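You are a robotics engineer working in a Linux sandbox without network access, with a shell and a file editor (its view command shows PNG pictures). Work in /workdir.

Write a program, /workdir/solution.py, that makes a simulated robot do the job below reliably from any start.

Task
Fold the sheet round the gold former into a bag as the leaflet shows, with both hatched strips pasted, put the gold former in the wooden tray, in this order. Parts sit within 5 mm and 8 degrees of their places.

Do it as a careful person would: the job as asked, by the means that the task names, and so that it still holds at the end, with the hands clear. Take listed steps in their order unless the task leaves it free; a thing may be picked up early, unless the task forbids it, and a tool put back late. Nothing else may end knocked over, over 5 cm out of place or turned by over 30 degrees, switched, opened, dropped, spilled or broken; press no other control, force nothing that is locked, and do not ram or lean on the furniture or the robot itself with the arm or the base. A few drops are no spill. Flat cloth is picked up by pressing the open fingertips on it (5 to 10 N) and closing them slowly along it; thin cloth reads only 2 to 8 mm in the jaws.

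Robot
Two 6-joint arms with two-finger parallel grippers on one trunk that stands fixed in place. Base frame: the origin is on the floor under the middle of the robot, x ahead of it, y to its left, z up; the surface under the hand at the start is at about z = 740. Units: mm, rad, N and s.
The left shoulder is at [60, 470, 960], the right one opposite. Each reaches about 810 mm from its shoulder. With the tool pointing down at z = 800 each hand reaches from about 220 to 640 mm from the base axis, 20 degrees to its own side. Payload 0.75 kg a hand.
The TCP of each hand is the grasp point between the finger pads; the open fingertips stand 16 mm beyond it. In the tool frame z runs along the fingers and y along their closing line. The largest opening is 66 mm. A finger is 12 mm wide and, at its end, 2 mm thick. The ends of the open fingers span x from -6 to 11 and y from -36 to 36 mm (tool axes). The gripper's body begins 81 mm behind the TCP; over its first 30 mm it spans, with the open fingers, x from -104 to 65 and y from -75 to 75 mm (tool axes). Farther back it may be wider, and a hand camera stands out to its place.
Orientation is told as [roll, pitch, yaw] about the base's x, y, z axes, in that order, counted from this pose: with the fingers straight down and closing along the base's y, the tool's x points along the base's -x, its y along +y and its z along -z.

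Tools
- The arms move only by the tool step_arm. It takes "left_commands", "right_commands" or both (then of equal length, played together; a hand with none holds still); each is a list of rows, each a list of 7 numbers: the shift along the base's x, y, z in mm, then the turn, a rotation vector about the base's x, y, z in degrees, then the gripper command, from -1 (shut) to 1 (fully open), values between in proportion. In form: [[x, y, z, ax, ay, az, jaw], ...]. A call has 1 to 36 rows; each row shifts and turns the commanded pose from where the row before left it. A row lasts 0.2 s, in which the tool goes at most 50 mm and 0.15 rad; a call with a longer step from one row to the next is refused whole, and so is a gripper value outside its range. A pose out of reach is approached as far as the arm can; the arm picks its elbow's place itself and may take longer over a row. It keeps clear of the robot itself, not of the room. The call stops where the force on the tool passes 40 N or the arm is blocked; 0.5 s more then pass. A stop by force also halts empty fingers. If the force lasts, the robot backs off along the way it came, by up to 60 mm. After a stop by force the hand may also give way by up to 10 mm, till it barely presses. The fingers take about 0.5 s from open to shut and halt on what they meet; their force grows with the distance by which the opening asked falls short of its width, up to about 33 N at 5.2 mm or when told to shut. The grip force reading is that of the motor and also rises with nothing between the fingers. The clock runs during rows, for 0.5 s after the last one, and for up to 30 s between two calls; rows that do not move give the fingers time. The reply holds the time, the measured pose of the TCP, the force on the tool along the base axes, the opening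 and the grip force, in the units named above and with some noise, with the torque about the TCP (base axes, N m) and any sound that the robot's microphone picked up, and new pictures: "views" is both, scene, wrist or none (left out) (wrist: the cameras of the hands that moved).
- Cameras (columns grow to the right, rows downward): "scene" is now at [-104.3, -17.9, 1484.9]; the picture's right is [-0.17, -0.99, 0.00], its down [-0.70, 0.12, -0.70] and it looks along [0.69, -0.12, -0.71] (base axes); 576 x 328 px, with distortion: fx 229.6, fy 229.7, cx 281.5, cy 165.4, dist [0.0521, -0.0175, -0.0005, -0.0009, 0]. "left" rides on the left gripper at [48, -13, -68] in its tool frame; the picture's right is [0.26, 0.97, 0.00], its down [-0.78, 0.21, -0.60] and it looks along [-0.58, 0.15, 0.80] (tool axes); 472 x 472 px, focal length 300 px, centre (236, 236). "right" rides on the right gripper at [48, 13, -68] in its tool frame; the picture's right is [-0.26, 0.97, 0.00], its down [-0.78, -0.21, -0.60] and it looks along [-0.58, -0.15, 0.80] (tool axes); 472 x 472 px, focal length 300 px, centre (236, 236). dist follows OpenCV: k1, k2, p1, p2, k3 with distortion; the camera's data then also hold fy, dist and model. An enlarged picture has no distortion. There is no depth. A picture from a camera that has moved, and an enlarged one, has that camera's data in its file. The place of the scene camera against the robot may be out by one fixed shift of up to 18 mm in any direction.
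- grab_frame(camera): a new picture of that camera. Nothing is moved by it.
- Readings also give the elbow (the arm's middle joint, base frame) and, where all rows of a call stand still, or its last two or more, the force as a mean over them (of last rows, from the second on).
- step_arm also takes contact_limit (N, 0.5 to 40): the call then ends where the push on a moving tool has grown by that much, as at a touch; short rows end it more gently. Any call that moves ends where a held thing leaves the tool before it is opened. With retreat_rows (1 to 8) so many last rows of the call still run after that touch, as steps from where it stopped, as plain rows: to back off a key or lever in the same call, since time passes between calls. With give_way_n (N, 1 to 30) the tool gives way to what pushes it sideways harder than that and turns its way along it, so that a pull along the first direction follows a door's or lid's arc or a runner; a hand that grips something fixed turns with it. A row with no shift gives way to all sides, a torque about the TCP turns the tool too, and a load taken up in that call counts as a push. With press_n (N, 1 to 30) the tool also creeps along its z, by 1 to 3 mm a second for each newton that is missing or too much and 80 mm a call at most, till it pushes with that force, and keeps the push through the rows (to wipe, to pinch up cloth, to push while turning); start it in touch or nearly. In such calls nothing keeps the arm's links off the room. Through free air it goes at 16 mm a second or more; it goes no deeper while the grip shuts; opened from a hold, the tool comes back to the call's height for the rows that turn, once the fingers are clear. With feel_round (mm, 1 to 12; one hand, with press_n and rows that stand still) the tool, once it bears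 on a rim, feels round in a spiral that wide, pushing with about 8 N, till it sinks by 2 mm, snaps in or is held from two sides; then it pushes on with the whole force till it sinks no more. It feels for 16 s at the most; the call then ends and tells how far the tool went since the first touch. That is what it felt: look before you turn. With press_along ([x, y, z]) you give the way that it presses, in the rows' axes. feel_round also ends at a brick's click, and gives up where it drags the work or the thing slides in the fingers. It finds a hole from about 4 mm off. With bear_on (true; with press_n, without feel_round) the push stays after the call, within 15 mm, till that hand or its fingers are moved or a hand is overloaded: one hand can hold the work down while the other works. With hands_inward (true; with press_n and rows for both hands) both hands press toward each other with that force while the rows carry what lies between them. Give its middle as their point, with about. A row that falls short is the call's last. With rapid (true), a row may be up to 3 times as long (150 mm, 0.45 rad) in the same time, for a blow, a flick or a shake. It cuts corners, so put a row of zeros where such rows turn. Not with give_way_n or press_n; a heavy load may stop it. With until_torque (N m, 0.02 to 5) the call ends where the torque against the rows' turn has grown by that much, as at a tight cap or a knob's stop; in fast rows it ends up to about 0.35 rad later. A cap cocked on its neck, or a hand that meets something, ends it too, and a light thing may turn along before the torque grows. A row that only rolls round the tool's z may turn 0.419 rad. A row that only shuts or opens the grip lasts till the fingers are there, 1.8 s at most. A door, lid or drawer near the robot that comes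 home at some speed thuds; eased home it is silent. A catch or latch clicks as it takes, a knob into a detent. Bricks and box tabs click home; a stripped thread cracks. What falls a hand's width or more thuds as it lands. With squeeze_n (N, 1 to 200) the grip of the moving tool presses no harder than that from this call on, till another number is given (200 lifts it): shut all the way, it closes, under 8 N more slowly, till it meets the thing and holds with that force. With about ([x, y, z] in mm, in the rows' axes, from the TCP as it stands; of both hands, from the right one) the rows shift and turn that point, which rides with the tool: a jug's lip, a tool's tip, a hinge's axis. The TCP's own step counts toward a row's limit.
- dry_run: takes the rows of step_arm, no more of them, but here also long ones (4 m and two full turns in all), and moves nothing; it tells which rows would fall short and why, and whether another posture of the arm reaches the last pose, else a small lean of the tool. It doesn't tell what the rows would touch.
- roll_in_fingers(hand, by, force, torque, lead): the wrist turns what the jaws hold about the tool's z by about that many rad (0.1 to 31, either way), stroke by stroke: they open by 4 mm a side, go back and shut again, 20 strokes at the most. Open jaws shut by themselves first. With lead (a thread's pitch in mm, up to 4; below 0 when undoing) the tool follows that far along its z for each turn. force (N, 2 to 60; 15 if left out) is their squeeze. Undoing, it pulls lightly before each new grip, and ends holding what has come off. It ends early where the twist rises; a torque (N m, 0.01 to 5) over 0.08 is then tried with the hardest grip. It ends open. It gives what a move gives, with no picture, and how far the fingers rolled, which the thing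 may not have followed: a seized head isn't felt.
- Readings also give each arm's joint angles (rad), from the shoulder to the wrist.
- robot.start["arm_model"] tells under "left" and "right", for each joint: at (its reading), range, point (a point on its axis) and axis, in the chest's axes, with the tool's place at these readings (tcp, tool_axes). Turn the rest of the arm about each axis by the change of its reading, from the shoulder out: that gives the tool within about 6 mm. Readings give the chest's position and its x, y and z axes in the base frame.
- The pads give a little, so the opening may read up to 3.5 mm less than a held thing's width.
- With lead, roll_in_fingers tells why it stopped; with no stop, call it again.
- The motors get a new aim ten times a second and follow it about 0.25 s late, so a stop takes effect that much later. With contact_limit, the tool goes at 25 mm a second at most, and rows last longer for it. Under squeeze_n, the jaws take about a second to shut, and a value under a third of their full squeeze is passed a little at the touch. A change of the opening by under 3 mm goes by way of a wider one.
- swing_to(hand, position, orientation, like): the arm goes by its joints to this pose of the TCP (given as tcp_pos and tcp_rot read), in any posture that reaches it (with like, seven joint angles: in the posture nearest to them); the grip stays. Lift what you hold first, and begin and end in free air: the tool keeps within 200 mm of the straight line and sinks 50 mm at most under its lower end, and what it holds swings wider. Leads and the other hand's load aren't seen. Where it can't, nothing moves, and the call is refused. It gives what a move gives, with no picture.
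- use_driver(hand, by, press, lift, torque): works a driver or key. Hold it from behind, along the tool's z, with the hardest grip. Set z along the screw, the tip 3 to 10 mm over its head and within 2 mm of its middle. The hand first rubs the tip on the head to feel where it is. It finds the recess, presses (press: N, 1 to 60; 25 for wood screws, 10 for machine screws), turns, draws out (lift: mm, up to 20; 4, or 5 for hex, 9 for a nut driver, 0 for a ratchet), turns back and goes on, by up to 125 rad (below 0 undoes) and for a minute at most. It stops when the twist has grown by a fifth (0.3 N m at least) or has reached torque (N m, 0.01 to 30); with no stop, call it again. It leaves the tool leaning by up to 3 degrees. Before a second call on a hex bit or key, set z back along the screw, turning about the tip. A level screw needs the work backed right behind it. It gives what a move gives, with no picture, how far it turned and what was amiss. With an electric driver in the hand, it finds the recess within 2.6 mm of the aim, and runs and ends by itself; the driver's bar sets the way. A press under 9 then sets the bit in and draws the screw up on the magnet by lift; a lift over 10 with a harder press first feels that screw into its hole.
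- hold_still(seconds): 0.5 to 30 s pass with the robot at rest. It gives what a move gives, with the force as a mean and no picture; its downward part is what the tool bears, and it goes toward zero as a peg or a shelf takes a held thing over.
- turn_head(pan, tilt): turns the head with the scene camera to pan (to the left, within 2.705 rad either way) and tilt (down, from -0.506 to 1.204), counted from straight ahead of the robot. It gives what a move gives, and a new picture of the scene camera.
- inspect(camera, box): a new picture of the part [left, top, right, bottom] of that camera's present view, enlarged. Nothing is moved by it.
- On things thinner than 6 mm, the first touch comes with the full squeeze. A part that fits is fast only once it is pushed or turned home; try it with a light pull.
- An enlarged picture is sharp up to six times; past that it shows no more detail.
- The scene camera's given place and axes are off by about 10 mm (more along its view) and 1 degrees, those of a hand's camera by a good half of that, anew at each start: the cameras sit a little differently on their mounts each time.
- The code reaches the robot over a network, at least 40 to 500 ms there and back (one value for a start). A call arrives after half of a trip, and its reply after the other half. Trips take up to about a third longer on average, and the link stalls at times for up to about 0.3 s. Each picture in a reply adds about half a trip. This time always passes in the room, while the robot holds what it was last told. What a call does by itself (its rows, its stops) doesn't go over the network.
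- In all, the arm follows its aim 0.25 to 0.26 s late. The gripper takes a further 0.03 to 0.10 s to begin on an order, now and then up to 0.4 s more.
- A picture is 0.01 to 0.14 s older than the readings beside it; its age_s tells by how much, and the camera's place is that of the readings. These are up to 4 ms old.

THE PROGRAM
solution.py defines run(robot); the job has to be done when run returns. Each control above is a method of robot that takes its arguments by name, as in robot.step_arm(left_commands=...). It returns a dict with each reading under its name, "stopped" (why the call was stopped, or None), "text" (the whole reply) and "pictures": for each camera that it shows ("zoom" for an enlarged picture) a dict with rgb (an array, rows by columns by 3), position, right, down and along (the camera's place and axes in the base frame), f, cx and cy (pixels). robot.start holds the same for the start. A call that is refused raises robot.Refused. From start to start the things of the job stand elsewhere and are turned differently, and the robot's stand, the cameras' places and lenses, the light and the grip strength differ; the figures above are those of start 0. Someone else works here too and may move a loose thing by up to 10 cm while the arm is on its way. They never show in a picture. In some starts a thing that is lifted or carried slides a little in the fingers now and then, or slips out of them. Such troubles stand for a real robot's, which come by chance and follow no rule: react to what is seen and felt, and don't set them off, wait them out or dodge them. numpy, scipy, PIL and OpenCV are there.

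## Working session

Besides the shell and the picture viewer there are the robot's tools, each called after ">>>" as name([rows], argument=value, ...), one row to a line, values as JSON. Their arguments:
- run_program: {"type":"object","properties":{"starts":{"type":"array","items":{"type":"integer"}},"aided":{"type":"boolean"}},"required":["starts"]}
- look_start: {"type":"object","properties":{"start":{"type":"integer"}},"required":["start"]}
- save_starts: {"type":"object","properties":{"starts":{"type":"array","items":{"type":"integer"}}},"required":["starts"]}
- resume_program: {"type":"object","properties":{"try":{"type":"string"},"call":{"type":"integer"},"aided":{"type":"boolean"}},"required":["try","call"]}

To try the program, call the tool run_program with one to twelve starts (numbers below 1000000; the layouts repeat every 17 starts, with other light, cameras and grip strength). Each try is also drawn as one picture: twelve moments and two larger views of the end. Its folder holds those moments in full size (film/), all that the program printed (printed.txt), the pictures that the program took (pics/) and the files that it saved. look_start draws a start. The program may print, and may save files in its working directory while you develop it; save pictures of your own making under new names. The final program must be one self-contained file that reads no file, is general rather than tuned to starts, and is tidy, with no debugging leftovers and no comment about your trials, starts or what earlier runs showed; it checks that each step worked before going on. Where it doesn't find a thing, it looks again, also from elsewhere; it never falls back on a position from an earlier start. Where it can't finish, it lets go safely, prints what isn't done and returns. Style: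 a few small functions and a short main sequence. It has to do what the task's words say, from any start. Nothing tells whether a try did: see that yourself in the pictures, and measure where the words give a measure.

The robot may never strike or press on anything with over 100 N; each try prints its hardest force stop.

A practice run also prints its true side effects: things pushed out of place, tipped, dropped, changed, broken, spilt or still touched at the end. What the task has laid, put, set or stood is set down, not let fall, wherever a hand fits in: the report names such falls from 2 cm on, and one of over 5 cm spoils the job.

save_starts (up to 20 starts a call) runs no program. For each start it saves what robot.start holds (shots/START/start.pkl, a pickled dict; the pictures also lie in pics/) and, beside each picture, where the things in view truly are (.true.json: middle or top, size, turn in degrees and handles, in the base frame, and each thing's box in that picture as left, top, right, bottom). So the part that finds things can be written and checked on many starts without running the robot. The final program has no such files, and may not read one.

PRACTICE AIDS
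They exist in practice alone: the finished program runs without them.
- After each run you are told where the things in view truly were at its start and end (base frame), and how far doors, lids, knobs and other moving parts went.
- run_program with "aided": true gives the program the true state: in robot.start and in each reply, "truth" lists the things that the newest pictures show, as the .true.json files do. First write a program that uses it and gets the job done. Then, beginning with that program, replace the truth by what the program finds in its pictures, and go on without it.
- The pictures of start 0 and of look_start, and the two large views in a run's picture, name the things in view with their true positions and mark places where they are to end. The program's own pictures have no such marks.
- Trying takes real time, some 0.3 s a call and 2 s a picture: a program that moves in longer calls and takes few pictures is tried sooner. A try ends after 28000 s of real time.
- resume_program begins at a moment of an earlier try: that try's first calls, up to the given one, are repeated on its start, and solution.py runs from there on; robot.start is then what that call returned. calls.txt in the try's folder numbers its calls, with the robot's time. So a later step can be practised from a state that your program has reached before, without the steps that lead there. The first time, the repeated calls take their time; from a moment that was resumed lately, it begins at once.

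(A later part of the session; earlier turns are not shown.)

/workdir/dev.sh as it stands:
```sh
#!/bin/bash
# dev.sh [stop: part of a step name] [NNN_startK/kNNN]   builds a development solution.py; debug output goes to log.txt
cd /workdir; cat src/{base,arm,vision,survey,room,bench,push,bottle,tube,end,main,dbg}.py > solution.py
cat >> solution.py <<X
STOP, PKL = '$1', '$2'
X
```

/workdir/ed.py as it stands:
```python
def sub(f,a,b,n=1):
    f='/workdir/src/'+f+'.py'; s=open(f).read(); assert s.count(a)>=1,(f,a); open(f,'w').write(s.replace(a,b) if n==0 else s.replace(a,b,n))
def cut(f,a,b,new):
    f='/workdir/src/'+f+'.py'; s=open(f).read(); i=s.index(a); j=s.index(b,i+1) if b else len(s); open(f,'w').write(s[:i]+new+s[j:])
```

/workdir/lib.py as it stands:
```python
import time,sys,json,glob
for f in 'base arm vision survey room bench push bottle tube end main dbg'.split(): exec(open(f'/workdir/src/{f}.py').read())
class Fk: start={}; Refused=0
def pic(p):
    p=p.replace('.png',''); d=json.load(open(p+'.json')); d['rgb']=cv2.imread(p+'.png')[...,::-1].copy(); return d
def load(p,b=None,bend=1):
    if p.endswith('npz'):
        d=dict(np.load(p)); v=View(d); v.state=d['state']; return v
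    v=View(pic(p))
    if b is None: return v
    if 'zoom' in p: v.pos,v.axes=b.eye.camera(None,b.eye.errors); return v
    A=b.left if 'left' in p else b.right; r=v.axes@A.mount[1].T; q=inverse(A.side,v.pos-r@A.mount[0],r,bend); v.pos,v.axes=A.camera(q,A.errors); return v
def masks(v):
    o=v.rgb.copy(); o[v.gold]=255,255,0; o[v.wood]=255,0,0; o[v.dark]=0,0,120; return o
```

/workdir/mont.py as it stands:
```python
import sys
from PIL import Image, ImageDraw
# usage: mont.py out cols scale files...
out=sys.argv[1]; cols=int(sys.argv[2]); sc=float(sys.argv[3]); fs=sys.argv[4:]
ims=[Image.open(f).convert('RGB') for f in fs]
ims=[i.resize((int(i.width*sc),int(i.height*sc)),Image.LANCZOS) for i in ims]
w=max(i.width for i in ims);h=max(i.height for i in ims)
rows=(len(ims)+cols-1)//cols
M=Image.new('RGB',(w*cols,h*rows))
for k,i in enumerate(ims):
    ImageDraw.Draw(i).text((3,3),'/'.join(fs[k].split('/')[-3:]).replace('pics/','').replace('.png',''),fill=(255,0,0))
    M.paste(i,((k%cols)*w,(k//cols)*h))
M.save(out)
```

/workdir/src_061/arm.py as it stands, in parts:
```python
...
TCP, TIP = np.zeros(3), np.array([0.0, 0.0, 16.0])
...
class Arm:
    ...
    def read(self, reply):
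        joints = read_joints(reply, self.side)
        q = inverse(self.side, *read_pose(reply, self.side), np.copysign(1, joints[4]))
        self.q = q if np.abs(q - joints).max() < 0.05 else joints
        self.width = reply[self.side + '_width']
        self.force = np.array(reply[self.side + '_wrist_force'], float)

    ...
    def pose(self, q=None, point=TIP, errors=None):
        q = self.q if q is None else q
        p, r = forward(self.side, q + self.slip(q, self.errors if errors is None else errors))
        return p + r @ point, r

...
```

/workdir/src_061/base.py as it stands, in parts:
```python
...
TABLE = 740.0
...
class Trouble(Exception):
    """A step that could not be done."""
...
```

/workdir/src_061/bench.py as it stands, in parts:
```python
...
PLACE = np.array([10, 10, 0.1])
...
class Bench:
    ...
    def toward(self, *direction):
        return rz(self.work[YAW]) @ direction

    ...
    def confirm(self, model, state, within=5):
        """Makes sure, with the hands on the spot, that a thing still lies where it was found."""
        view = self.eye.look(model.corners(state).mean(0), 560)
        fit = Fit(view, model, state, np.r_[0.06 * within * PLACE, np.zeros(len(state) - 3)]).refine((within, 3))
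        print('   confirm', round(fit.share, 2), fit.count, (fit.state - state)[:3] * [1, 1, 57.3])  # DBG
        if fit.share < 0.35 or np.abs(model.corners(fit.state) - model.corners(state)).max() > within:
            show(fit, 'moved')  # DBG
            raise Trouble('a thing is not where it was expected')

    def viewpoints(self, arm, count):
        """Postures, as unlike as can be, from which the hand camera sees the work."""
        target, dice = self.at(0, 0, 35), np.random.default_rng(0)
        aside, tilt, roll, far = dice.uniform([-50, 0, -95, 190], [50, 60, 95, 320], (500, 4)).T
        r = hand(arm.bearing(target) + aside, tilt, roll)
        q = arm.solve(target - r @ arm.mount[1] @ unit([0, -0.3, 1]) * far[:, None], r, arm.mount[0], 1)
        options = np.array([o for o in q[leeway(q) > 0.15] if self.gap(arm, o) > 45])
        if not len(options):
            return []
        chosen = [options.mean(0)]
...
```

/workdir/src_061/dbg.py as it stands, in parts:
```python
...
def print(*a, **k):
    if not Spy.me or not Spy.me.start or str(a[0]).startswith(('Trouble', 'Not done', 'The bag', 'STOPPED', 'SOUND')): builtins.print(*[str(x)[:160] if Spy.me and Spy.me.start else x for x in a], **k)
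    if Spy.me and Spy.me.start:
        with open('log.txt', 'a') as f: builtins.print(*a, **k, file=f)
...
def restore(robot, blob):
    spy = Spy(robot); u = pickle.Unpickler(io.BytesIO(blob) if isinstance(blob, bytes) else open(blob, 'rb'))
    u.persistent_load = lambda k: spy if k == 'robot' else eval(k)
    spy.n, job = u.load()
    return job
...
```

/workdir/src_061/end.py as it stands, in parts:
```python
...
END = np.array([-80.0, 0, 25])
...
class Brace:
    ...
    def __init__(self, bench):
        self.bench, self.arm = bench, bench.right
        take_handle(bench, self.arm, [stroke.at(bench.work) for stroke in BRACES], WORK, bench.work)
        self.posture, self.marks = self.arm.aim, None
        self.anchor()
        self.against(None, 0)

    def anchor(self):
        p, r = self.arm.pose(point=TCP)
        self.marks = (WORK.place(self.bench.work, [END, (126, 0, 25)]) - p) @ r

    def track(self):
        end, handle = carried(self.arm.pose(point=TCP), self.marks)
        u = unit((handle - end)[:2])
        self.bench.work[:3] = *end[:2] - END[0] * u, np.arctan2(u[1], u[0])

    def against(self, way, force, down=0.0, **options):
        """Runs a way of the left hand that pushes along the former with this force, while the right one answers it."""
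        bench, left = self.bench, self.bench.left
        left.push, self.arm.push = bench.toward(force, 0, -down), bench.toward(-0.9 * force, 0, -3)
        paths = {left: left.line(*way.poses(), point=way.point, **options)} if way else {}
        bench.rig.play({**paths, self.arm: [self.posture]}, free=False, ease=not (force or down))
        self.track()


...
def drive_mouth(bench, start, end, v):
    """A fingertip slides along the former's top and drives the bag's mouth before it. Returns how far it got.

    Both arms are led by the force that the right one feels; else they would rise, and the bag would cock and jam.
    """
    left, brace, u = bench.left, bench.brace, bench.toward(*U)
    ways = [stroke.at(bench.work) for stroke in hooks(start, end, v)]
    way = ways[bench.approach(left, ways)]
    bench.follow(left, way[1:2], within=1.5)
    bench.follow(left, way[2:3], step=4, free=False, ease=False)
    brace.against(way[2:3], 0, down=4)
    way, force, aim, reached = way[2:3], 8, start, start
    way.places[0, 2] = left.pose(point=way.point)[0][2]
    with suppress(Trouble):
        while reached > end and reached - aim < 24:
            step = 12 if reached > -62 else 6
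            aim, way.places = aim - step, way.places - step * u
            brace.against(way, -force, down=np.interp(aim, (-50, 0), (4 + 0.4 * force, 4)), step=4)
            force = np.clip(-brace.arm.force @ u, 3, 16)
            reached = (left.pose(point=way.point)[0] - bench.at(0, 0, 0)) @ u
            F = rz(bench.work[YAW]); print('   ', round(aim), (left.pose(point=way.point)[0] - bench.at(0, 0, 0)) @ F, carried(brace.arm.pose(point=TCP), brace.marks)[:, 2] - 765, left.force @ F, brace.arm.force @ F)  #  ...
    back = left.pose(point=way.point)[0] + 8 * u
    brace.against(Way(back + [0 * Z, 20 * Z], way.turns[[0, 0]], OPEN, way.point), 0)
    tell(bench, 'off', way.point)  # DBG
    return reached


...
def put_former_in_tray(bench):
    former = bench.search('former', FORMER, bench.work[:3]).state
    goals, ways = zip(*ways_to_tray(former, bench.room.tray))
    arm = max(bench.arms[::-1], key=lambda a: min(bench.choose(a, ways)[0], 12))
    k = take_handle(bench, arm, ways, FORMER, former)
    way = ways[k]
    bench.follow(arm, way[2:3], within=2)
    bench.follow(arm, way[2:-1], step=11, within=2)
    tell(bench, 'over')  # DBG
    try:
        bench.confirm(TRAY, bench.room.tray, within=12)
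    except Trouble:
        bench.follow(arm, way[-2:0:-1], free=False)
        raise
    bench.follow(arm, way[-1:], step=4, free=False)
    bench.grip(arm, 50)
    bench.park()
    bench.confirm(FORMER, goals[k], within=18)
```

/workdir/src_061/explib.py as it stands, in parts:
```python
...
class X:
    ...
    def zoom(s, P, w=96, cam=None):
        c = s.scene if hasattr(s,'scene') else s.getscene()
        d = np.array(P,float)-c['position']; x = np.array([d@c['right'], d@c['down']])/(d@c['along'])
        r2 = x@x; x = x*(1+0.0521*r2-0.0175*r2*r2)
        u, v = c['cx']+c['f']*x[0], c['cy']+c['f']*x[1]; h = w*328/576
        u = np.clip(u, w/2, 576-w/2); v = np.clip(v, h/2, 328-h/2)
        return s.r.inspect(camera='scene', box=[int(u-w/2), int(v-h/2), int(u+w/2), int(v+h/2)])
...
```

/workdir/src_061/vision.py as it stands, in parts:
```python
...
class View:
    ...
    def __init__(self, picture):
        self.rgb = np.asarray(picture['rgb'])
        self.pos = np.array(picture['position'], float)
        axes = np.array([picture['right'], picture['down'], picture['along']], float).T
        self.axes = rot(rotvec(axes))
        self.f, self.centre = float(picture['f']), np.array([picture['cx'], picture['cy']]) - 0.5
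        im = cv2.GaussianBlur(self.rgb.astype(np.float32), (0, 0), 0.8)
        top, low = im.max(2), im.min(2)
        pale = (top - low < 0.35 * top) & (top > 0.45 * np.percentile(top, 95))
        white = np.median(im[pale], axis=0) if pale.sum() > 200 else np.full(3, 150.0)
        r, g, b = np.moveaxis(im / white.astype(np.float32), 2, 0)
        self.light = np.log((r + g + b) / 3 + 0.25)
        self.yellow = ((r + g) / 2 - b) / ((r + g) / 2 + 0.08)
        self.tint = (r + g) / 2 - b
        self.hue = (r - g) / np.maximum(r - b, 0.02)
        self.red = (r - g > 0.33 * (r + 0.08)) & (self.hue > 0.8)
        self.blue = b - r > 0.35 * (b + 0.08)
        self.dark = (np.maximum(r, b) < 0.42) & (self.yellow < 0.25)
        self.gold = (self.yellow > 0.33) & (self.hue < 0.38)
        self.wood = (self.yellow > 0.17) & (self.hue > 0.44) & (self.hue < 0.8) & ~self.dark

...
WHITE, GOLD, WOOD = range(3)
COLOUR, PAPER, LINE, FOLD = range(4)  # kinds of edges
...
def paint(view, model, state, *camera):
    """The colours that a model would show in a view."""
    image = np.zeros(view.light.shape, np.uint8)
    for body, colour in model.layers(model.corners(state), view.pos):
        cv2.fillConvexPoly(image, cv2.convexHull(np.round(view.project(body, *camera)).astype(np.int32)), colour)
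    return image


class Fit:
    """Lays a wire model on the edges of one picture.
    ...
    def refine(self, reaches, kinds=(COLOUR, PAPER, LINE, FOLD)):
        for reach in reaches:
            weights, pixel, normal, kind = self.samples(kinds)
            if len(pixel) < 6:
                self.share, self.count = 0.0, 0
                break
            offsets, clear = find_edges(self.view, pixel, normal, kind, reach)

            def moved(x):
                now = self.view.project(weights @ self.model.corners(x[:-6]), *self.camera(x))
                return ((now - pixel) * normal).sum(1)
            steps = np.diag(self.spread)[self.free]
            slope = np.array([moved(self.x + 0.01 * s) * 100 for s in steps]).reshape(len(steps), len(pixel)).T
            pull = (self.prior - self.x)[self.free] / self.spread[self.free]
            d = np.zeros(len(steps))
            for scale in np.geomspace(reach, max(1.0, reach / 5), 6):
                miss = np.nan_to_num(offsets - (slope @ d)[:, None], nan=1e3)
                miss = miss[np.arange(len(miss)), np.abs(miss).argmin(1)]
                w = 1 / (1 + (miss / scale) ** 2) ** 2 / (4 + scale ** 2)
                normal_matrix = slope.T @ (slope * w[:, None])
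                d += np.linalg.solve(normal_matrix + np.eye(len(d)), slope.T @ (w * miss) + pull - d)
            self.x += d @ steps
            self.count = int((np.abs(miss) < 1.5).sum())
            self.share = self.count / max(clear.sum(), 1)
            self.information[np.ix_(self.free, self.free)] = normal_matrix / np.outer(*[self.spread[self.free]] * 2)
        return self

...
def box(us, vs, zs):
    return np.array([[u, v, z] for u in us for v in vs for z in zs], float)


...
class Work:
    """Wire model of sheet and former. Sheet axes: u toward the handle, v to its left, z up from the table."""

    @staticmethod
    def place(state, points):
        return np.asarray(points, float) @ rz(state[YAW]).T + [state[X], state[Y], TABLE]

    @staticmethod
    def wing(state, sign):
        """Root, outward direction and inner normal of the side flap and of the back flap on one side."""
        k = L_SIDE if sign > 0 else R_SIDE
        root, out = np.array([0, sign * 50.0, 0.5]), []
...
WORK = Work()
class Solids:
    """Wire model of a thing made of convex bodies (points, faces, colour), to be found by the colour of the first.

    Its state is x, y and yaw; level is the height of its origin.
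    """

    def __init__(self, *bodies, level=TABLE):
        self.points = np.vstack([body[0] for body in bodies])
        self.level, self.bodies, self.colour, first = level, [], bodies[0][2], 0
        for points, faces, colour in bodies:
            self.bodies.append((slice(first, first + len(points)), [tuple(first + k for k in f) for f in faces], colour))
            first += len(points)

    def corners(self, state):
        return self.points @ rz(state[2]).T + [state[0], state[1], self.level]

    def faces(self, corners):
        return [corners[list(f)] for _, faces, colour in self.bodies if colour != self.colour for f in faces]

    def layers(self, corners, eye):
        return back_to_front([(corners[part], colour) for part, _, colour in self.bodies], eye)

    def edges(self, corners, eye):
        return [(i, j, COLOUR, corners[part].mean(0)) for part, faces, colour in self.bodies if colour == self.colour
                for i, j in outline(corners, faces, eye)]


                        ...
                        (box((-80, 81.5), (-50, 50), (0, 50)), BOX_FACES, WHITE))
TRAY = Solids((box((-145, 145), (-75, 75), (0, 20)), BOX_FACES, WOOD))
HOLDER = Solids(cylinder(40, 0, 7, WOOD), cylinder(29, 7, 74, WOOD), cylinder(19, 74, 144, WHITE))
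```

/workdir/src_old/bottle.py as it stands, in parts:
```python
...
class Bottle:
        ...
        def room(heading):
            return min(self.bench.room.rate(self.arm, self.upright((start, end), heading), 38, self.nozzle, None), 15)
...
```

```bash
cd /workdir; cat > e.py <<'X'
from ed import *
sub('end', "self.posture, self.marks = self.arm.aim, None\n        self.anchor()\n        self.against(None, 0)\n\n    def anchor(self):\n        p, r = self.arm.pose(point=TCP)\n        self.marks = (WORK.place(self.bench.work, [END, (126, 0, 25)]) - p) @ r\n",
"p, r = self.arm.pose(point=TCP)\n        self.marks = (WORK.place(bench.work, [END, (126, 0, 25)]) - p) @ r\n        self.posture, self.rise = self.arm.aim, 0.0\n        self.against(None, 0)\n")
sub('end', "np.arctan2(u[1], u[0])\n", "np.arctan2(u[1], u[0])\n        self.rise = np.clip(handle[2] - TABLE - 26, 0, 4)\n")
sub('end', "bench.toward(-0.9 * force, 0, -3)", "bench.toward(-0.9 * force, 0, -3 - 2 * self.rise)")
sub('end', "way[2:3], 8, start, start", "way[2:3], 11, start, start")
sub('end', "np.clip(-brace.arm.force @ u, 3, 16)", "np.clip(-brace.arm.force @ u, 13, 17)")
X
python e.py; ls runs/*/v*_tray.npz | wc -l; python mont.py m.png 3 0.8 $(ls runs/061_start28/v*_tray.jpg | sed -n '1p;2p;4p') $(ls runs/061_start33/v*_tray.jpg | sed -n '1p;2p;4p')
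```

```text
46
```

View /workdir/m.png

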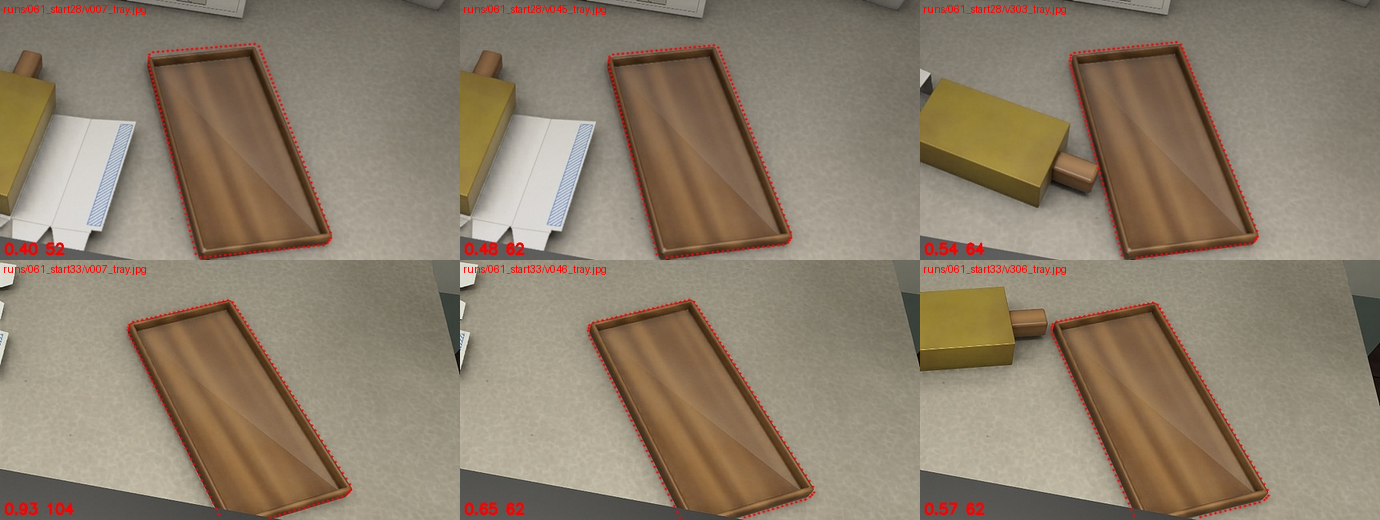

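```bash
cd /workdir; cat > e.py <<'X'
from ed import *
sub('vision', "(np.abs(miss) < 1.5)", "(np.abs(miss) < self.model.SLACK)")
sub('vision', '''z up from the table."""
''', '''z up from the table."""
    SLACK = 1.5  # pixels by which an edge may miss and still count
''')
sub('vision', '''level is the height of its origin.
    """
''', '''level is the height of its origin.
    """
    SLACK = 2.2
''')
sub('vision', "box((-145, 145), (-75, 75), (0, 20))", "box((-144, 144), (-74, 74), (0, 20))")
sub('bench', '''            raise Trouble('a thing is not where it was expected')
''', '''            raise Trouble('a thing is not where it was expected')
        return view

    def confirm_tray(self):
        """Its edges alone would not tell of a shift along its length, so no table may show where it should be."""
        view = self.confirm(TRAY, self.room.tray, within=12)
        inside = cv2.erode(paint(view, TRAY, self.room.tray), np.ones((7, 7))) == WOOD
        print('   tray covered', (view.wood | view.gold | view.dark)[inside].mean())  # DBG
        if (view.wood | view.gold | view.dark)[inside].mean() < 0.88:
            raise Trouble('the tray has been moved')
''')
sub('push', "bench.confirm(TRAY, bench.room.tray, within=12)", "bench.confirm_tray()")
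sub('end', "bench.confirm(TRAY, bench.room.tray, within=12)", "bench.confirm_tray()")
X
python e.py; cat > t.py <<'X'
exec(open('lib.py').read())
for f in sorted(glob.glob('runs/*/v*_tray.npz')):
    v=load(f); fit=Fit(v,TRAY,v.state,PLACE).refine((16,8),(COLOUR,)).refine((10,5,3)); ins=cv2.erode(paint(v,TRAY,fit.state),np.ones((7,7)))==WOOD
    print(f'{fit.share:.2f}/{(v.wood|v.gold|v.dark)[ins].mean():.2f}/{((v.yellow>0.13)|(v.light<-.2))[ins].mean():.2f}',end=' ')
print()
for r in sorted(glob.glob('runs/*/v*_Tover.jpg')):
    d=r.rsplit('/',1)[0]; n=int(r.split('/v')[-1][:3]); 
    try: b=restore(Fk(),sorted(glob.glob(d+'/k*.pkl'))[-1])
    except Exception as e: continue
    zs=sorted(glob.glob(d+'/pics/*zoom.png'))
    v=load(zs[-3],b); ins=cv2.erode(paint(v,TRAY,b.room.tray),np.ones((7,7)))==WOOD; m=(v.yellow>0.13)|(v.light<-.2)
    out=(paint(v,TRAY,b.room.tray+[0,-60,0])==WOOD)&(paint(v,TRAY,b.room.tray)!=WOOD)&~v.dark
    print(d,(v.wood|v.gold|v.dark)[ins].mean().round(2),m[ins].mean().round(2),m[out].mean().round(2))
X
python t.py
```

```text
1.00/1.00/1.00 1.00/1.00/1.00 1.00/1.00/1.00 1.00/1.00/1.00 0.48/0.95/0.95 0.90/1.00/1.00 0.96/1.00/1.00 1.00/0.99/1.00 1.00/1.00/1.00 1.01/0.99/1.00 1.01/0.99/1.00 1.01/1.00/1.00 0.74/1.00/1.00 1.00/1.00/1.00 1.00/1.00/1.00 1.00/1.00/1.00 0.65/1.00/1.00 1.00/1.00/1.00 1.00/1.00/1.00 0.95/1.00/1.00 0.84/0.98/0.98 1.00/1.00/1.00 1.00/1.00/1.00 1.00/1.00/1.00 1.00/1.00/1.00 1.00/1.00/1.00 0.78/0.99/1.00 0.80/0.99/1.00 0.80/0.99/1.00 0.80/0.99/1.00 0.93/0.99/1.00 0.92/0.99/1.00 0.91/0.99/1.00 0.93/0.99/1.00 0.98/1.00/1.00 1.00/1.00/1.00 1.00/1.00/1.00 0.96/1.00/1.00 0.79/0.99/1.00 0.98/0.99/1.00 0.97/0.99/1.00 0.98/0.99/1.00 0.92/0.99/1.00 0.93/0.99/1.00 0.93/0.99/1.00 0.92/0.99/1.00 
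runs/058_start13 0.97 1.0 0.02
runs/058_start4 0.94 1.0 0.05
runs/061_start21 0.96 1.0 0.08
runs/061_start28 0.91 1.0 0.04
runs/061_start33 0.97 1.0 0.12
```

```bash
cd /workdir; cat > e.py <<'X'
from ed import *
cut('bench', "        print('   tray covered'", "            raise Trouble('the tray has been", '''        bare = (view.yellow < 0.13) & (view.light > -0.2)
        print('   tray bare', bare[inside].mean())  # DBG
        if bare[inside].mean() > 0.08:
''')
sub('vision', "        self.red = (r - g > 0.33 * (r + 0.08)) & (self.hue > 0.8)\n", "")
X
python e.py; grep -n "\.red\b" src/*.py; python sim.py 18; ./dev.sh
```

```text
Traceback (most recent call last):
  File "/workdir/sim.py", line 44, in <module>
    for s in map(int,sys.argv[1:]): one(s)
                                    ~~~^^^
  File "/workdir/sim.py", line 37, in one
    if prepare is not Bench.find_tray: prepare(b)
                                       ~~~~~~~^^^
  File "src/main.py", line 21, in lay_out_sheet
    arrange(bench, SHEET_PUSHES, tube_needs(bench), np.r_[-30:31:10, 150:211:10])
    ~~~~~~~^^^^^^^^^^^^^^^^^^^^^^^^^^^^^^^^^^^^^^^^^^^^^^^^^^^^^^^^^^^^^^^^^^^^^^
  File "src/push.py", line 120, in arrange
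    bench.confirm_tray()
    ~~~~~~~~~~~~~~~~~~^^
  File "src/bench.py", line 156, in confirm_tray
    inside = cv2.erode(paint(view, TRAY, self.room.tray), np.ones((7, 7))) == WOOD
                       ~~~~~^^^^^^^^^^^^^^^^^^^^^^^^^^^^
  File "src/vision.py", line 96, in paint
    image = np.zeros(view.light.shape, np.uint8)
                     ^^^^^^^^^^
AttributeError: 'NoneType' object has no attribute 'light'
```

>>> run_program(starts=[34,18,20,22,23,24], aided=true)

```text
start 34: the program ran to its end; ended at 642 s after 286 calls; force stops 0; side effects: none; picture: runs/062_start34/film.png
truly, at the start (base frame, mm): white scored sheet middle [352.0, 237.0, 740.0], turned -88.0 degrees; gold former middle [386.0, 238.0, 765.0], turned -88.0 degrees; tray top [466.0, -188.0, 745.0], turned -100.0 degrees; white scored sheet right back flap middle [358.0, 108.0, 760.0], turned to 6.4 degrees (shut 90.0, open 0.0); paste bottle middle [430.0, 430.0, 821.0], turned -90.0 degrees; white scored sheet right point flap middle [262.0, 106.0, 759.0], turned to -0.0 degrees (shut 90.0, open 0.0); white scored sheet right side flap middle [357.0, 162.0, 746.0], turned to 11.4 degrees (shut 90.0, open 0.0); white scored sheet left back flap middle [348.0, 365.0, 760.0], turned to 6.4 degrees (shut 90.0, open 0.0); white scored sheet left side flap middle [351.0, 311.0, 745.0], turned to 11.4 degrees (shut 90.0, open 0.0); white scored sheet right tuck flap middle [263.0, 158.0, 746.0], turned to -0.0 degrees (shut 90.0, open 0.0); wooden tray middle [466.0, -188.0, 750.0], turned -100.0 degrees; white scored sheet left point flap middle [251.0, 359.0, 759.0], turned to -0.0 degrees (shut 90.0, open 0.0); white scored sheet left tuck flap middle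 [257.0, 307.0, 745.0], turned to -0.0 degrees (shut 90.0, open 0.0); white scored sheet bottom flap middle [250.0, 233.0, 748.0], turned to 19.9 degrees (shut 90.0, open 0.0)
truly, at the end (base frame, mm): white scored sheet middle [344.0, 288.0, 740.0], turned -168.0 degrees; gold former middle [468.0, -191.0, 769.0], turned 79.0 degrees; tray top [466.0, -188.0, 745.0], turned -100.0 degrees; paste bottle middle [431.0, 429.0, 821.0], turned -91.0 degrees; white scored sheet left point flap middle [347.0, 370.0, 774.0], turned to 90.2 degrees (shut 90.0, open 0.0); white scored sheet left tuck flap middle [362.0, 372.0, 765.0], turned to 89.4 degrees (shut 90.0, open 0.0); white scored sheet right point flap middle [305.0, 361.0, 776.0], turned to 90.1 degrees (shut 90.0, open 0.0); white scored sheet bottom flap middle [326.0, 367.0, 763.0], turned to 90.5 degrees (shut 90.0, open 0.0); white scored sheet left back flap middle [362.0, 291.0, 790.0], turned to 89.3 degrees (shut 90.0, open 0.0); white scored sheet right tuck flap middle [291.0, 357.0, 766.0], turned to 89.3 degrees (shut 90.0, open 0.0); white scored sheet right back flap middle [325.0, 283.0, 791.0], turned to 90.7 degrees (shut 90.0, open 0.0); white scored sheet left side flap middle [392.0, 297.0, 766.0], turned to 91.5 degrees (shut 90.0, open 0.0); white scored sheet right side flap middle [295.0, 276.0, 766.0], turned to 90.2 degrees (shut 90.0, open 0.0)
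truly, parts that move: white scored sheet right back flap turns from 90 (shut) to 0 (open) degrees: 6.4 at the start, 5.6 to 90.9 on the way, 90.7 at the end; white scored sheet right point flap turns from 90 (shut) to 0 (open) degrees: -0 at the start, -0 to 90.6 on the way, 90.1 at the end; white scored sheet right side flap turns from 90 (shut) to 0 (open) degrees: 11.4 at the start, 9.7 to 90.2 on the way, 90.2 at the end; white scored sheet left back flap turns from 90 (shut) to 0 (open) degrees: 6.4 at the start, 6.4 to 89.3 on the way, 89.3 at the end; white scored sheet left side flap turns from 90 (shut) to 0 (open) degrees: 11.4 at the start, 11.4 to 91.7 on the way, 91.5 at the end; white scored sheet right tuck flap turns from 90 (shut) to 0 (open) degrees: -0 at the start, -0 to 89.8 on the way, 89.3 at the end; white scored sheet left point flap turns from 90 (shut) to 0 (open) degrees: -0 at the start, -0 to 90.5 on the way, 90.2 at the end; white scored sheet left tuck flap turns from 90 (shut) to 0 (open) degrees: -0 at the start, -0 to 89.8 on the way, 89.4 at the end
The bag is done

start 18: the program ran to its end; ended at 730 s after 325 calls; force stops 0; side effects: none; picture: runs/062_start18/film.png
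truly, at the start (base frame, mm): white scored sheet middle [397.0, 165.0, 740.0], turned -63.0 degrees; gold former middle [427.0, 180.0, 765.0], turned -63.0 degrees; tray top [438.0, -116.0, 745.0], turned -68.0 degrees; white scored sheet right point flap middle [369.0, 8.0, 759.0], turned to -0.0 degrees (shut 90.0, open 0.0); wooden tray middle [438.0, -116.0, 750.0], turned -68.0 degrees; white scored sheet right tuck flap middle [349.0, 56.0, 746.0], turned to -0.0 degrees (shut 90.0, open 0.0); white scored sheet right back flap middle [456.0, 50.0, 760.0], turned to 6.4 degrees (shut 90.0, open 0.0); paste bottle middle [430.0, 430.0, 821.0], turned -90.0 degrees; white scored sheet left back flap middle [340.0, 279.0, 760.0], turned to 6.4 degrees (shut 90.0, open 0.0); white scored sheet right side flap middle [432.0, 98.0, 746.0], turned to 11.4 degrees (shut 90.0, open 0.0); white scored sheet bottom flap middle [305.0, 118.0, 748.0], turned to 19.9 degrees (shut 90.0, open 0.0); white scored sheet left side flap middle [364.0, 232.0, 745.0], turned to 11.4 degrees (shut 90.0, open 0.0); white scored sheet left point flap middle [254.0, 234.0, 759.0], turned to -0.0 degrees (shut 90.0, open 0.0); white scored sheet left tuck flap middle [281.0, 190.0, 745.0], turned to -0.0 degrees (shut 90.0, open 0.0)
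truly, at the end (base frame, mm): white scored sheet middle [356.0, 294.0, 740.0], turned -180.0 degrees; gold former middle [440.0, -115.0, 769.0], turned 112.0 degrees; tray top [438.0, -116.0, 745.0], turned -68.0 degrees; paste bottle middle [431.0, 432.0, 821.0], turned -90.0 degrees; white scored sheet left point flap middle [376.0, 374.0, 774.0], turned to 89.5 degrees (shut 90.0, open 0.0); white scored sheet right point flap middle [334.0, 374.0, 776.0], turned to 89.6 degrees (shut 90.0, open 0.0); white scored sheet left tuck flap middle [391.0, 373.0, 765.0], turned to 89.0 degrees (shut 90.0, open 0.0); white scored sheet bottom flap middle [355.0, 375.0, 763.0], turned to 90.5 degrees (shut 90.0, open 0.0); white scored sheet right tuck flap middle [319.0, 372.0, 766.0], turned to 89.0 degrees (shut 90.0, open 0.0); white scored sheet left back flap middle [374.0, 293.0, 790.0], turned to 89.3 degrees (shut 90.0, open 0.0); white scored sheet right back flap middle [336.0, 292.0, 791.0], turned to 90.7 degrees (shut 90.0, open 0.0); white scored sheet left side flap middle [405.0, 292.0, 766.0], turned to 91.5 degrees (shut 90.0, open 0.0); white scored sheet right side flap middle [306.0, 292.0, 766.0], turned to 90.2 degrees (shut 90.0, open 0.0)
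truly, parts that move: white scored sheet right point flap turns from 90 (shut) to 0 (open) degrees: -0 at the start, -0 to 90.5 on the way, 89.6 at the end; white scored sheet right tuck flap turns from 90 (shut) to 0 (open) degrees: -0 at the start, -0 to 89.8 on the way, 89 at the end; white scored sheet right back flap turns from 90 (shut) to 0 (open) degrees: 6.4 at the start, 5.4 to 90.9 on the way, 90.7 at the end; white scored sheet left back flap turns from 90 (shut) to 0 (open) degrees: 6.4 at the start, 6.4 to 89.3 on the way, 89.3 at the end; white scored sheet right side flap turns from 90 (shut) to 0 (open) degrees: 11.4 at the start, 9.9 to 90.2 on the way, 90.2 at the end; white scored sheet bottom flap turns from 90 (shut) to 0 (open) degrees: 19.9 at the start, 16.5 to 90.5 on the way, 90.5 at the end; white scored sheet left side flap turns from 90 (shut) to 0 (open) degrees: 11.4 at the start, 11.4 to 91.7 on the way, 91.5 at the end; white scored sheet left point flap turns from 90 (shut) to 0 (open) degrees: -0 at the start, -0 to 90.5 on the way, 89.5 at the end
Trouble while putting the former in the tray: a thing is not where it was expected
The bag is done

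start 20: the program ran to its end; ended at 737 s after 304 calls; force stops 0; side effects: none; picture: runs/062_start20/film.png
truly, at the start (base frame, mm): white scored sheet middle [461.0, 129.0, 740.0], turned 142.0 degrees; gold former middle [440.0, 102.0, 765.0], turned 142.0 degrees; tray top [426.0, -216.0, 745.0], turned -87.0 degrees; paste bottle middle [480.0, 330.0, 821.0], turned -90.0 degrees; white scored sheet right point flap middle [419.0, 282.0, 759.0], turned to -0.0 degrees (shut 90.0, open 0.0); white scored sheet right tuck flap middle [458.0, 247.0, 746.0], turned to -0.0 degrees (shut 90.0, open 0.0); white scored sheet right back flap middle [358.0, 207.0, 760.0], turned to 6.4 degrees (shut 90.0, open 0.0); white scored sheet right side flap middle [401.0, 174.0, 746.0], turned to 11.4 degrees (shut 90.0, open 0.0); white scored sheet bottom flap middle [524.0, 209.0, 748.0], turned to 19.9 degrees (shut 90.0, open 0.0); white scored sheet left tuck flap middle [576.0, 155.0, 745.0], turned to -0.0 degrees (shut 90.0, open 0.0); white scored sheet left side flap middle [519.0, 82.0, 745.0], turned to 11.4 degrees (shut 90.0, open 0.0); white scored sheet left point flap middle [619.0, 127.0, 759.0], turned to -0.0 degrees (shut 90.0, open 0.0); wooden tray middle [426.0, -216.0, 750.0], turned -87.0 degrees; white scored sheet left back flap middle [561.0, 49.0, 760.0], turned to 6.4 degrees (shut 90.0, open 0.0); leaflet middle [774.0, 93.0, 873.0], turned -77.0 degrees
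truly, at the end (base frame, mm): white scored sheet middle [419.0, 206.0, 740.0], turned 174.0 degrees; gold former middle [426.0, -217.0, 769.0], turned 93.0 degrees; tray top [426.0, -216.0, 745.0], turned -87.0 degrees; paste bottle middle [482.0, 330.0, 821.0], turned -90.0 degrees; white scored sheet right point flap middle [406.0, 287.0, 776.0], turned to 89.9 degrees (shut 90.0, open 0.0); white scored sheet left point flap middle [447.0, 283.0, 774.0], turned to 89.5 degrees (shut 90.0, open 0.0); white scored sheet right tuck flap middle [391.0, 288.0, 766.0], turned to 89.2 degrees (shut 90.0, open 0.0); white scored sheet bottom flap middle [427.0, 286.0, 763.0], turned to 90.5 degrees (shut 90.0, open 0.0); white scored sheet left tuck flap middle [463.0, 281.0, 765.0], turned to 89.0 degrees (shut 90.0, open 0.0); white scored sheet right back flap middle [400.0, 207.0, 792.0], turned to 90.2 degrees (shut 90.0, open 0.0); white scored sheet left back flap middle [437.0, 203.0, 790.0], turned to 89.1 degrees (shut 90.0, open 0.0); white scored sheet right side flap middle [369.0, 209.0, 766.0], turned to 90.0 degrees (shut 90.0, open 0.0); white scored sheet left side flap middle [468.0, 199.0, 766.0], turned to 91.6 degrees (shut 90.0, open 0.0); wooden tray middle [426.0, -216.0, 750.0], turned -87.0 degrees
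truly, parts that move: white scored sheet right point flap turns from 90 (shut) to 0 (open) degrees: -0 at the start, -0 to 90.6 on the way, 89.9 at the end; white scored sheet right tuck flap turns from 90 (shut) to 0 (open) degrees: -0 at the start, -0 to 89.9 on the way, 89.2 at the end; white scored sheet right back flap turns from 90 (shut) to 0 (open) degrees: 6.4 at the start, 6.3 to 90.3 on the way, 90.2 at the end; white scored sheet right side flap turns from 90 (shut) to 0 (open) degrees: 11.4 at the start, 11.1 to 90.1 on the way, 90 at the end; white scored sheet bottom flap turns from 90 (shut) to 0 (open) degrees: 19.9 at the start, 16.4 to 90.5 on the way, 90.5 at the end; white scored sheet left tuck flap turns from 90 (shut) to 0 (open) degrees: -0 at the start, -0 to 89.8 on the way, 89 at the end; white scored sheet left side flap turns from 90 (shut) to 0 (open) degrees: 11.4 at the start, 11.4 to 91.7 on the way, 91.6 at the end; white scored sheet left point flap turns from 90 (shut) to 0 (open) degrees: -0 at the start, -1.3 to 90.6 on the way, 89.5 at the end
The bag is done

start 22: the program ran to its end; ended at 815 s after 318 calls; force stops 0; side effects: none; picture: runs/062_start22/film.png
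truly, at the start (base frame, mm): white scored sheet middle [410.0, 79.0, 740.0], turned -20.0 degrees; gold former middle [422.0, 111.0, 765.0], turned -20.0 degrees; tray top [384.0, -198.0, 745.0], turned -72.0 degrees; white scored sheet left back flap middle [290.0, 124.0, 760.0], turned to 6.4 degrees (shut 90.0, open 0.0); white scored sheet bottom flap middle [375.0, -17.0, 748.0], turned to 19.9 degrees (shut 90.0, open 0.0); wooden tray middle [384.0, -198.0, 750.0], turned -72.0 degrees; white scored sheet left side flap middle [341.0, 106.0, 745.0], turned to 11.4 degrees (shut 90.0, open 0.0); white scored sheet left tuck flap middle [309.0, 18.0, 745.0], turned to -0.0 degrees (shut 90.0, open 0.0); white scored sheet left point flap middle [259.0, 32.0, 759.0], turned to -0.0 degrees (shut 90.0, open 0.0); white scored sheet right tuck flap middle [449.0, -33.0, 746.0], turned to -0.0 degrees (shut 90.0, open 0.0); white scored sheet right point flap middle [497.0, -54.0, 759.0], turned to -0.0 degrees (shut 90.0, open 0.0); white scored sheet right side flap middle [481.0, 55.0, 746.0], turned to 11.4 degrees (shut 90.0, open 0.0); white scored sheet right back flap middle [532.0, 36.0, 760.0], turned to 6.4 degrees (shut 90.0, open 0.0); paste bottle middle [380.0, 430.0, 821.0], turned -90.0 degrees
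truly, at the end (base frame, mm): white scored sheet middle [447.0, 297.0, 740.0], turned -174.0 degrees; gold former middle [383.0, -198.0, 769.0], turned -72.0 degrees; paste bottle middle [382.0, 431.0, 821.0], turned -90.0 degrees; white scored sheet right point flap middle [418.0, 375.0, 776.0], turned to 90.0 degrees (shut 90.0, open 0.0); white scored sheet left point flap middle [460.0, 379.0, 774.0], turned to 90.0 degrees (shut 90.0, open 0.0); white scored sheet right tuck flap middle [403.0, 372.0, 766.0], turned to 89.3 degrees (shut 90.0, open 0.0); white scored sheet bottom flap middle [439.0, 378.0, 763.0], turned to 90.5 degrees (shut 90.0, open 0.0); white scored sheet right back flap middle [428.0, 294.0, 791.0], turned to 90.3 degrees (shut 90.0, open 0.0); white scored sheet left tuck flap middle [475.0, 379.0, 765.0], turned to 89.3 degrees (shut 90.0, open 0.0); white scored sheet left back flap middle [466.0, 298.0, 790.0], turned to 89.7 degrees (shut 90.0, open 0.0); white scored sheet right side flap middle [398.0, 291.0, 766.0], turned to 90.6 degrees (shut 90.0, open 0.0); white scored sheet left side flap middle [497.0, 301.0, 766.0], turned to 91.1 degrees (shut 90.0, open 0.0)
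truly, parts that move: white scored sheet left back flap turns from 90 (shut) to 0 (open) degrees: 6.4 at the start, 6.4 to 89.8 on the way, 89.7 at the end; white scored sheet bottom flap turns from 90 (shut) to 0 (open) degrees: 19.9 at the start, 16.5 to 90.5 on the way, 90.5 at the end; white scored sheet left side flap turns from 90 (shut) to 0 (open) degrees: 11.4 at the start, 11.4 to 91.2 on the way, 91.1 at the end; white scored sheet left tuck flap turns from 90 (shut) to 0 (open) degrees: -0 at the start, -0 to 89.8 on the way, 89.3 at the end; white scored sheet left point flap turns from 90 (shut) to 0 (open) degrees: -0 at the start, -0 to 90.5 on the way, 90 at the end; white scored sheet right tuck flap turns from 90 (shut) to 0 (open) degrees: -0 at the start, -0 to 89.8 on the way, 89.3 at the end; white scored sheet right point flap turns from 90 (shut) to 0 (open) degrees: -0 at the start, -0 to 90.5 on the way, 90 at the end; white scored sheet right side flap turns from 90 (shut) to 0 (open) degrees: 11.4 at the start, 7.8 to 90.7 on the way, 90.6 at the end
The bag is done

start 23: the program ran to its end; ended at 1054 s after 466 calls; force stops 2, the hardest at 40 N; side effects: none; picture: runs/062_start23/film.png
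truly, at the start (base frame, mm): white scored sheet middle [387.0, 247.0, 740.0], turned -149.0 degrees; gold former middle [405.0, 219.0, 765.0], turned -149.0 degrees; tray top [366.0, -133.0, 745.0], turned -86.0 degrees; paste bottle middle [330.0, 480.0, 821.0], turned -90.0 degrees; wooden tray middle [366.0, -133.0, 750.0], turned -86.0 degrees; white scored sheet right back flap middle [277.0, 180.0, 760.0], turned to 6.4 degrees (shut 90.0, open 0.0); white scored sheet bottom flap middle [335.0, 335.0, 748.0], turned to 19.9 degrees (shut 90.0, open 0.0); white scored sheet left point flap middle [447.0, 394.0, 759.0], turned to -0.0 degrees (shut 90.0, open 0.0); white scored sheet left tuck flap middle [404.0, 365.0, 745.0], turned to -0.0 degrees (shut 90.0, open 0.0); white scored sheet right side flap middle [323.0, 208.0, 746.0], turned to 11.4 degrees (shut 90.0, open 0.0); white scored sheet right tuck flap middle [276.0, 288.0, 746.0], turned to -0.0 degrees (shut 90.0, open 0.0); white scored sheet right point flap middle [229.0, 264.0, 759.0], turned to -0.0 degrees (shut 90.0, open 0.0); white scored sheet left back flap middle [498.0, 312.0, 760.0], turned to 6.4 degrees (shut 90.0, open 0.0); white scored sheet left side flap middle [452.0, 284.0, 745.0], turned to 11.4 degrees (shut 90.0, open 0.0); leaflet middle [651.0, 198.0, 873.0], turned -89.0 degrees
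truly, at the end (base frame, mm): white scored sheet middle [410.0, 322.0, 740.0], turned -173.0 degrees; gold former middle [373.0, -129.0, 769.0], turned -84.0 degrees; paste bottle middle [330.0, 479.0, 821.0], turned -83.0 degrees; white scored sheet right point flap middle [381.0, 399.0, 776.0], turned to 89.8 degrees (shut 90.0, open 0.0); white scored sheet left point flap middle [423.0, 404.0, 774.0], turned to 89.5 degrees (shut 90.0, open 0.0); white scored sheet right back flap middle [392.0, 318.0, 791.0], turned to 89.1 degrees (shut 90.0, open 0.0); white scored sheet left back flap middle [430.0, 323.0, 790.0], turned to 90.8 degrees (shut 90.0, open 0.0); white scored sheet left tuck flap middle [437.0, 404.0, 765.0], turned to 89.0 degrees (shut 90.0, open 0.0); white scored sheet bottom flap middle [401.0, 402.0, 763.0], turned to 90.5 degrees (shut 90.0, open 0.0); white scored sheet right tuck flap middle [366.0, 396.0, 766.0], turned to 89.1 degrees (shut 90.0, open 0.0); white scored sheet left side flap middle [460.0, 326.0, 766.0], turned to 90.0 degrees (shut 90.0, open 0.0); white scored sheet right side flap middle [361.0, 314.0, 766.0], turned to 91.6 degrees (shut 90.0, open 0.0)
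truly, parts that move: white scored sheet right back flap turns from 90 (shut) to 0 (open) degrees: 6.4 at the start, 4.7 to 90.8 on the way, 89.1 at the end; white scored sheet bottom flap turns from 90 (shut) to 0 (open) degrees: 19.9 at the start, 16.9 to 90.5 on the way, 90.5 at the end; white scored sheet left point flap turns from 90 (shut) to 0 (open) degrees: -0 at the start, -1.3 to 90.5 on the way, 89.5 at the end; white scored sheet left tuck flap turns from 90 (shut) to 0 (open) degrees: -0 at the start, -0 to 89.8 on the way, 89 at the end; white scored sheet right side flap turns from 90 (shut) to 0 (open) degrees: 11.4 at the start, 8.4 to 91.7 on the way, 91.6 at the end; white scored sheet right tuck flap turns from 90 (shut) to 0 (open) degrees: -0 at the start, -0 to 89.9 on the way, 89.1 at the end; white scored sheet right point flap turns from 90 (shut) to 0 (open) degrees: -0 at the start, -0 to 90.6 on the way, 89.8 at the end; white scored sheet left back flap turns from 90 (shut) to 0 (open) degrees: 6.4 at the start, 6.4 to 90.9 on the way, 90.8 at the end
STOPPED 83 stopped in row 5 (left hand): the force on the tool passed its limit at 40 N (the readings are from after the stop); the commanded pose is now the measured one
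Trouble while pasting the side strip: stopped in row 5 (left hand): the force on the tool passed its limit at 40 N (the readings are from after the stop); the c
Trouble while folding and pasting the bottom: a thing is not where it was expected
STOPPED 399 stopped in row 5 (left hand): the force on the tool passed its limit at 40 N (the readings are from after the stop); the commanded pose is now the measured one
The bag is done

start 24: the program ran to its end; ended at 1033 s after 391 calls; force stops 3, the hardest at 40 N; side effects: none; picture: runs/062_start24/film.png
truly, at the start (base frame, mm): white scored sheet middle [419.0, 119.0, 740.0], turned -147.0 degrees; gold former middle [437.0, 91.0, 765.0], turned -147.0 degrees; tray top [532.0, -175.0, 745.0], turned -90.0 degrees; white scored sheet right point flap middle [260.0, 131.0, 759.0], turned to -0.0 degrees (shut 90.0, open 0.0); white scored sheet right tuck flap middle [306.0, 157.0, 746.0], turned to -0.0 degrees (shut 90.0, open 0.0); white scored sheet right back flap middle [310.0, 49.0, 760.0], turned to 6.4 degrees (shut 90.0, open 0.0); white scored sheet bottom flap middle [364.0, 206.0, 748.0], turned to 19.9 degrees (shut 90.0, open 0.0); white scored sheet right side flap middle [356.0, 78.0, 746.0], turned to 11.4 degrees (shut 90.0, open 0.0); white scored sheet left tuck flap middle [432.0, 237.0, 745.0], turned to -0.0 degrees (shut 90.0, open 0.0); wooden tray middle [532.0, -175.0, 750.0], turned -90.0 degrees; white scored sheet left side flap middle [482.0, 158.0, 745.0], turned to 11.4 degrees (shut 90.0, open 0.0); white scored sheet left point flap middle [474.0, 268.0, 759.0], turned to -0.0 degrees (shut 90.0, open 0.0); white scored sheet left back flap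 middle [527.0, 187.0, 760.0], turned to 6.4 degrees (shut 90.0, open 0.0); paste bottle middle [480.0, 430.0, 821.0], turned -90.0 degrees
truly, at the end (base frame, mm): gold former middle [351.0, 80.0, 764.0], turned -177.0 degrees; tray top [532.0, -175.0, 745.0], turned -90.0 degrees; paste bottle middle [481.0, 431.0, 821.0], turned -88.0 degrees; white scored sheet left back flap middle [283.0, 294.0, 790.0], turned to 90.6 degrees (shut 90.0, open 0.0); white scored sheet left side flap middle [303.0, 317.0, 766.0], turned to 90.2 degrees (shut 90.0, open 0.0); white scored sheet right back flap middle [260.0, 264.0, 791.0], turned to 89.7 degrees (shut 90.0, open 0.0); white scored sheet bottom flap middle [207.0, 330.0, 763.0], turned to 89.5 degrees (shut 90.0, open 0.0); white scored sheet right side flap middle [241.0, 240.0, 766.0], turned to 91.2 degrees (shut 90.0, open 0.0)
truly, parts that move: white scored sheet right point flap turns from 90 (shut) to 0 (open) degrees: -0 at the start, -0 to 90.6 on the way, 89.1 at the end; white scored sheet right tuck flap turns from 90 (shut) to 0 (open) degrees: -0 at the start, -0 to 89.9 on the way, 88.8 at the end; white scored sheet right back flap turns from 90 (shut) to 0 (open) degrees: 6.4 at the start, 4.7 to 89.7 on the way, 89.7 at the end; white scored sheet bottom flap turns from 90 (shut) to 0 (open) degrees: 19.9 at the start, 16.5 to 89.5 on the way, 89.5 at the end; white scored sheet right side flap turns from 90 (shut) to 0 (open) degrees: 11.4 at the start, 8.4 to 91.3 on the way, 91.2 at the end; white scored sheet left tuck flap turns from 90 (shut) to 0 (open) degrees: -0 at the start, -0 to 89.8 on the way, 88.8 at the end; white scored sheet left side flap turns from 90 (shut) to 0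 (open) degrees: 11.4 at the start, 11.4 to 91.7 on the way, 90.2 at the end; white scored sheet left point flap turns from 90 (shut) to 0 (open) degrees: -0 at the start, -0 to 90.6 on the way, 89.1 at the end
STOPPED 265 stopped in row 4 (left hand): the force on the tool passed its limit at 40 N (the readings are from after the stop); the commanded pose is now the measured one
STOPPED 278 stopped in row 4 (left hand): the force on the tool passed its limit at 40 N (the readings are from after the stop); the commanded pose is now the measured one
STOPPED 292 stopped in row 3 (left hand): the force on the tool passed its limit at 40 N (the readings are from after the stop); the commanded pose is now the measured one
Trouble while taking the bag off the former: the bag does not come off the former
Trouble while taking the bag off the former: the sheet is not to be seen
Trouble while taking the bag off the former: the sheet is not to be seen
Trouble while taking the bag off the former: the sheet is not to be seen
Not done
```

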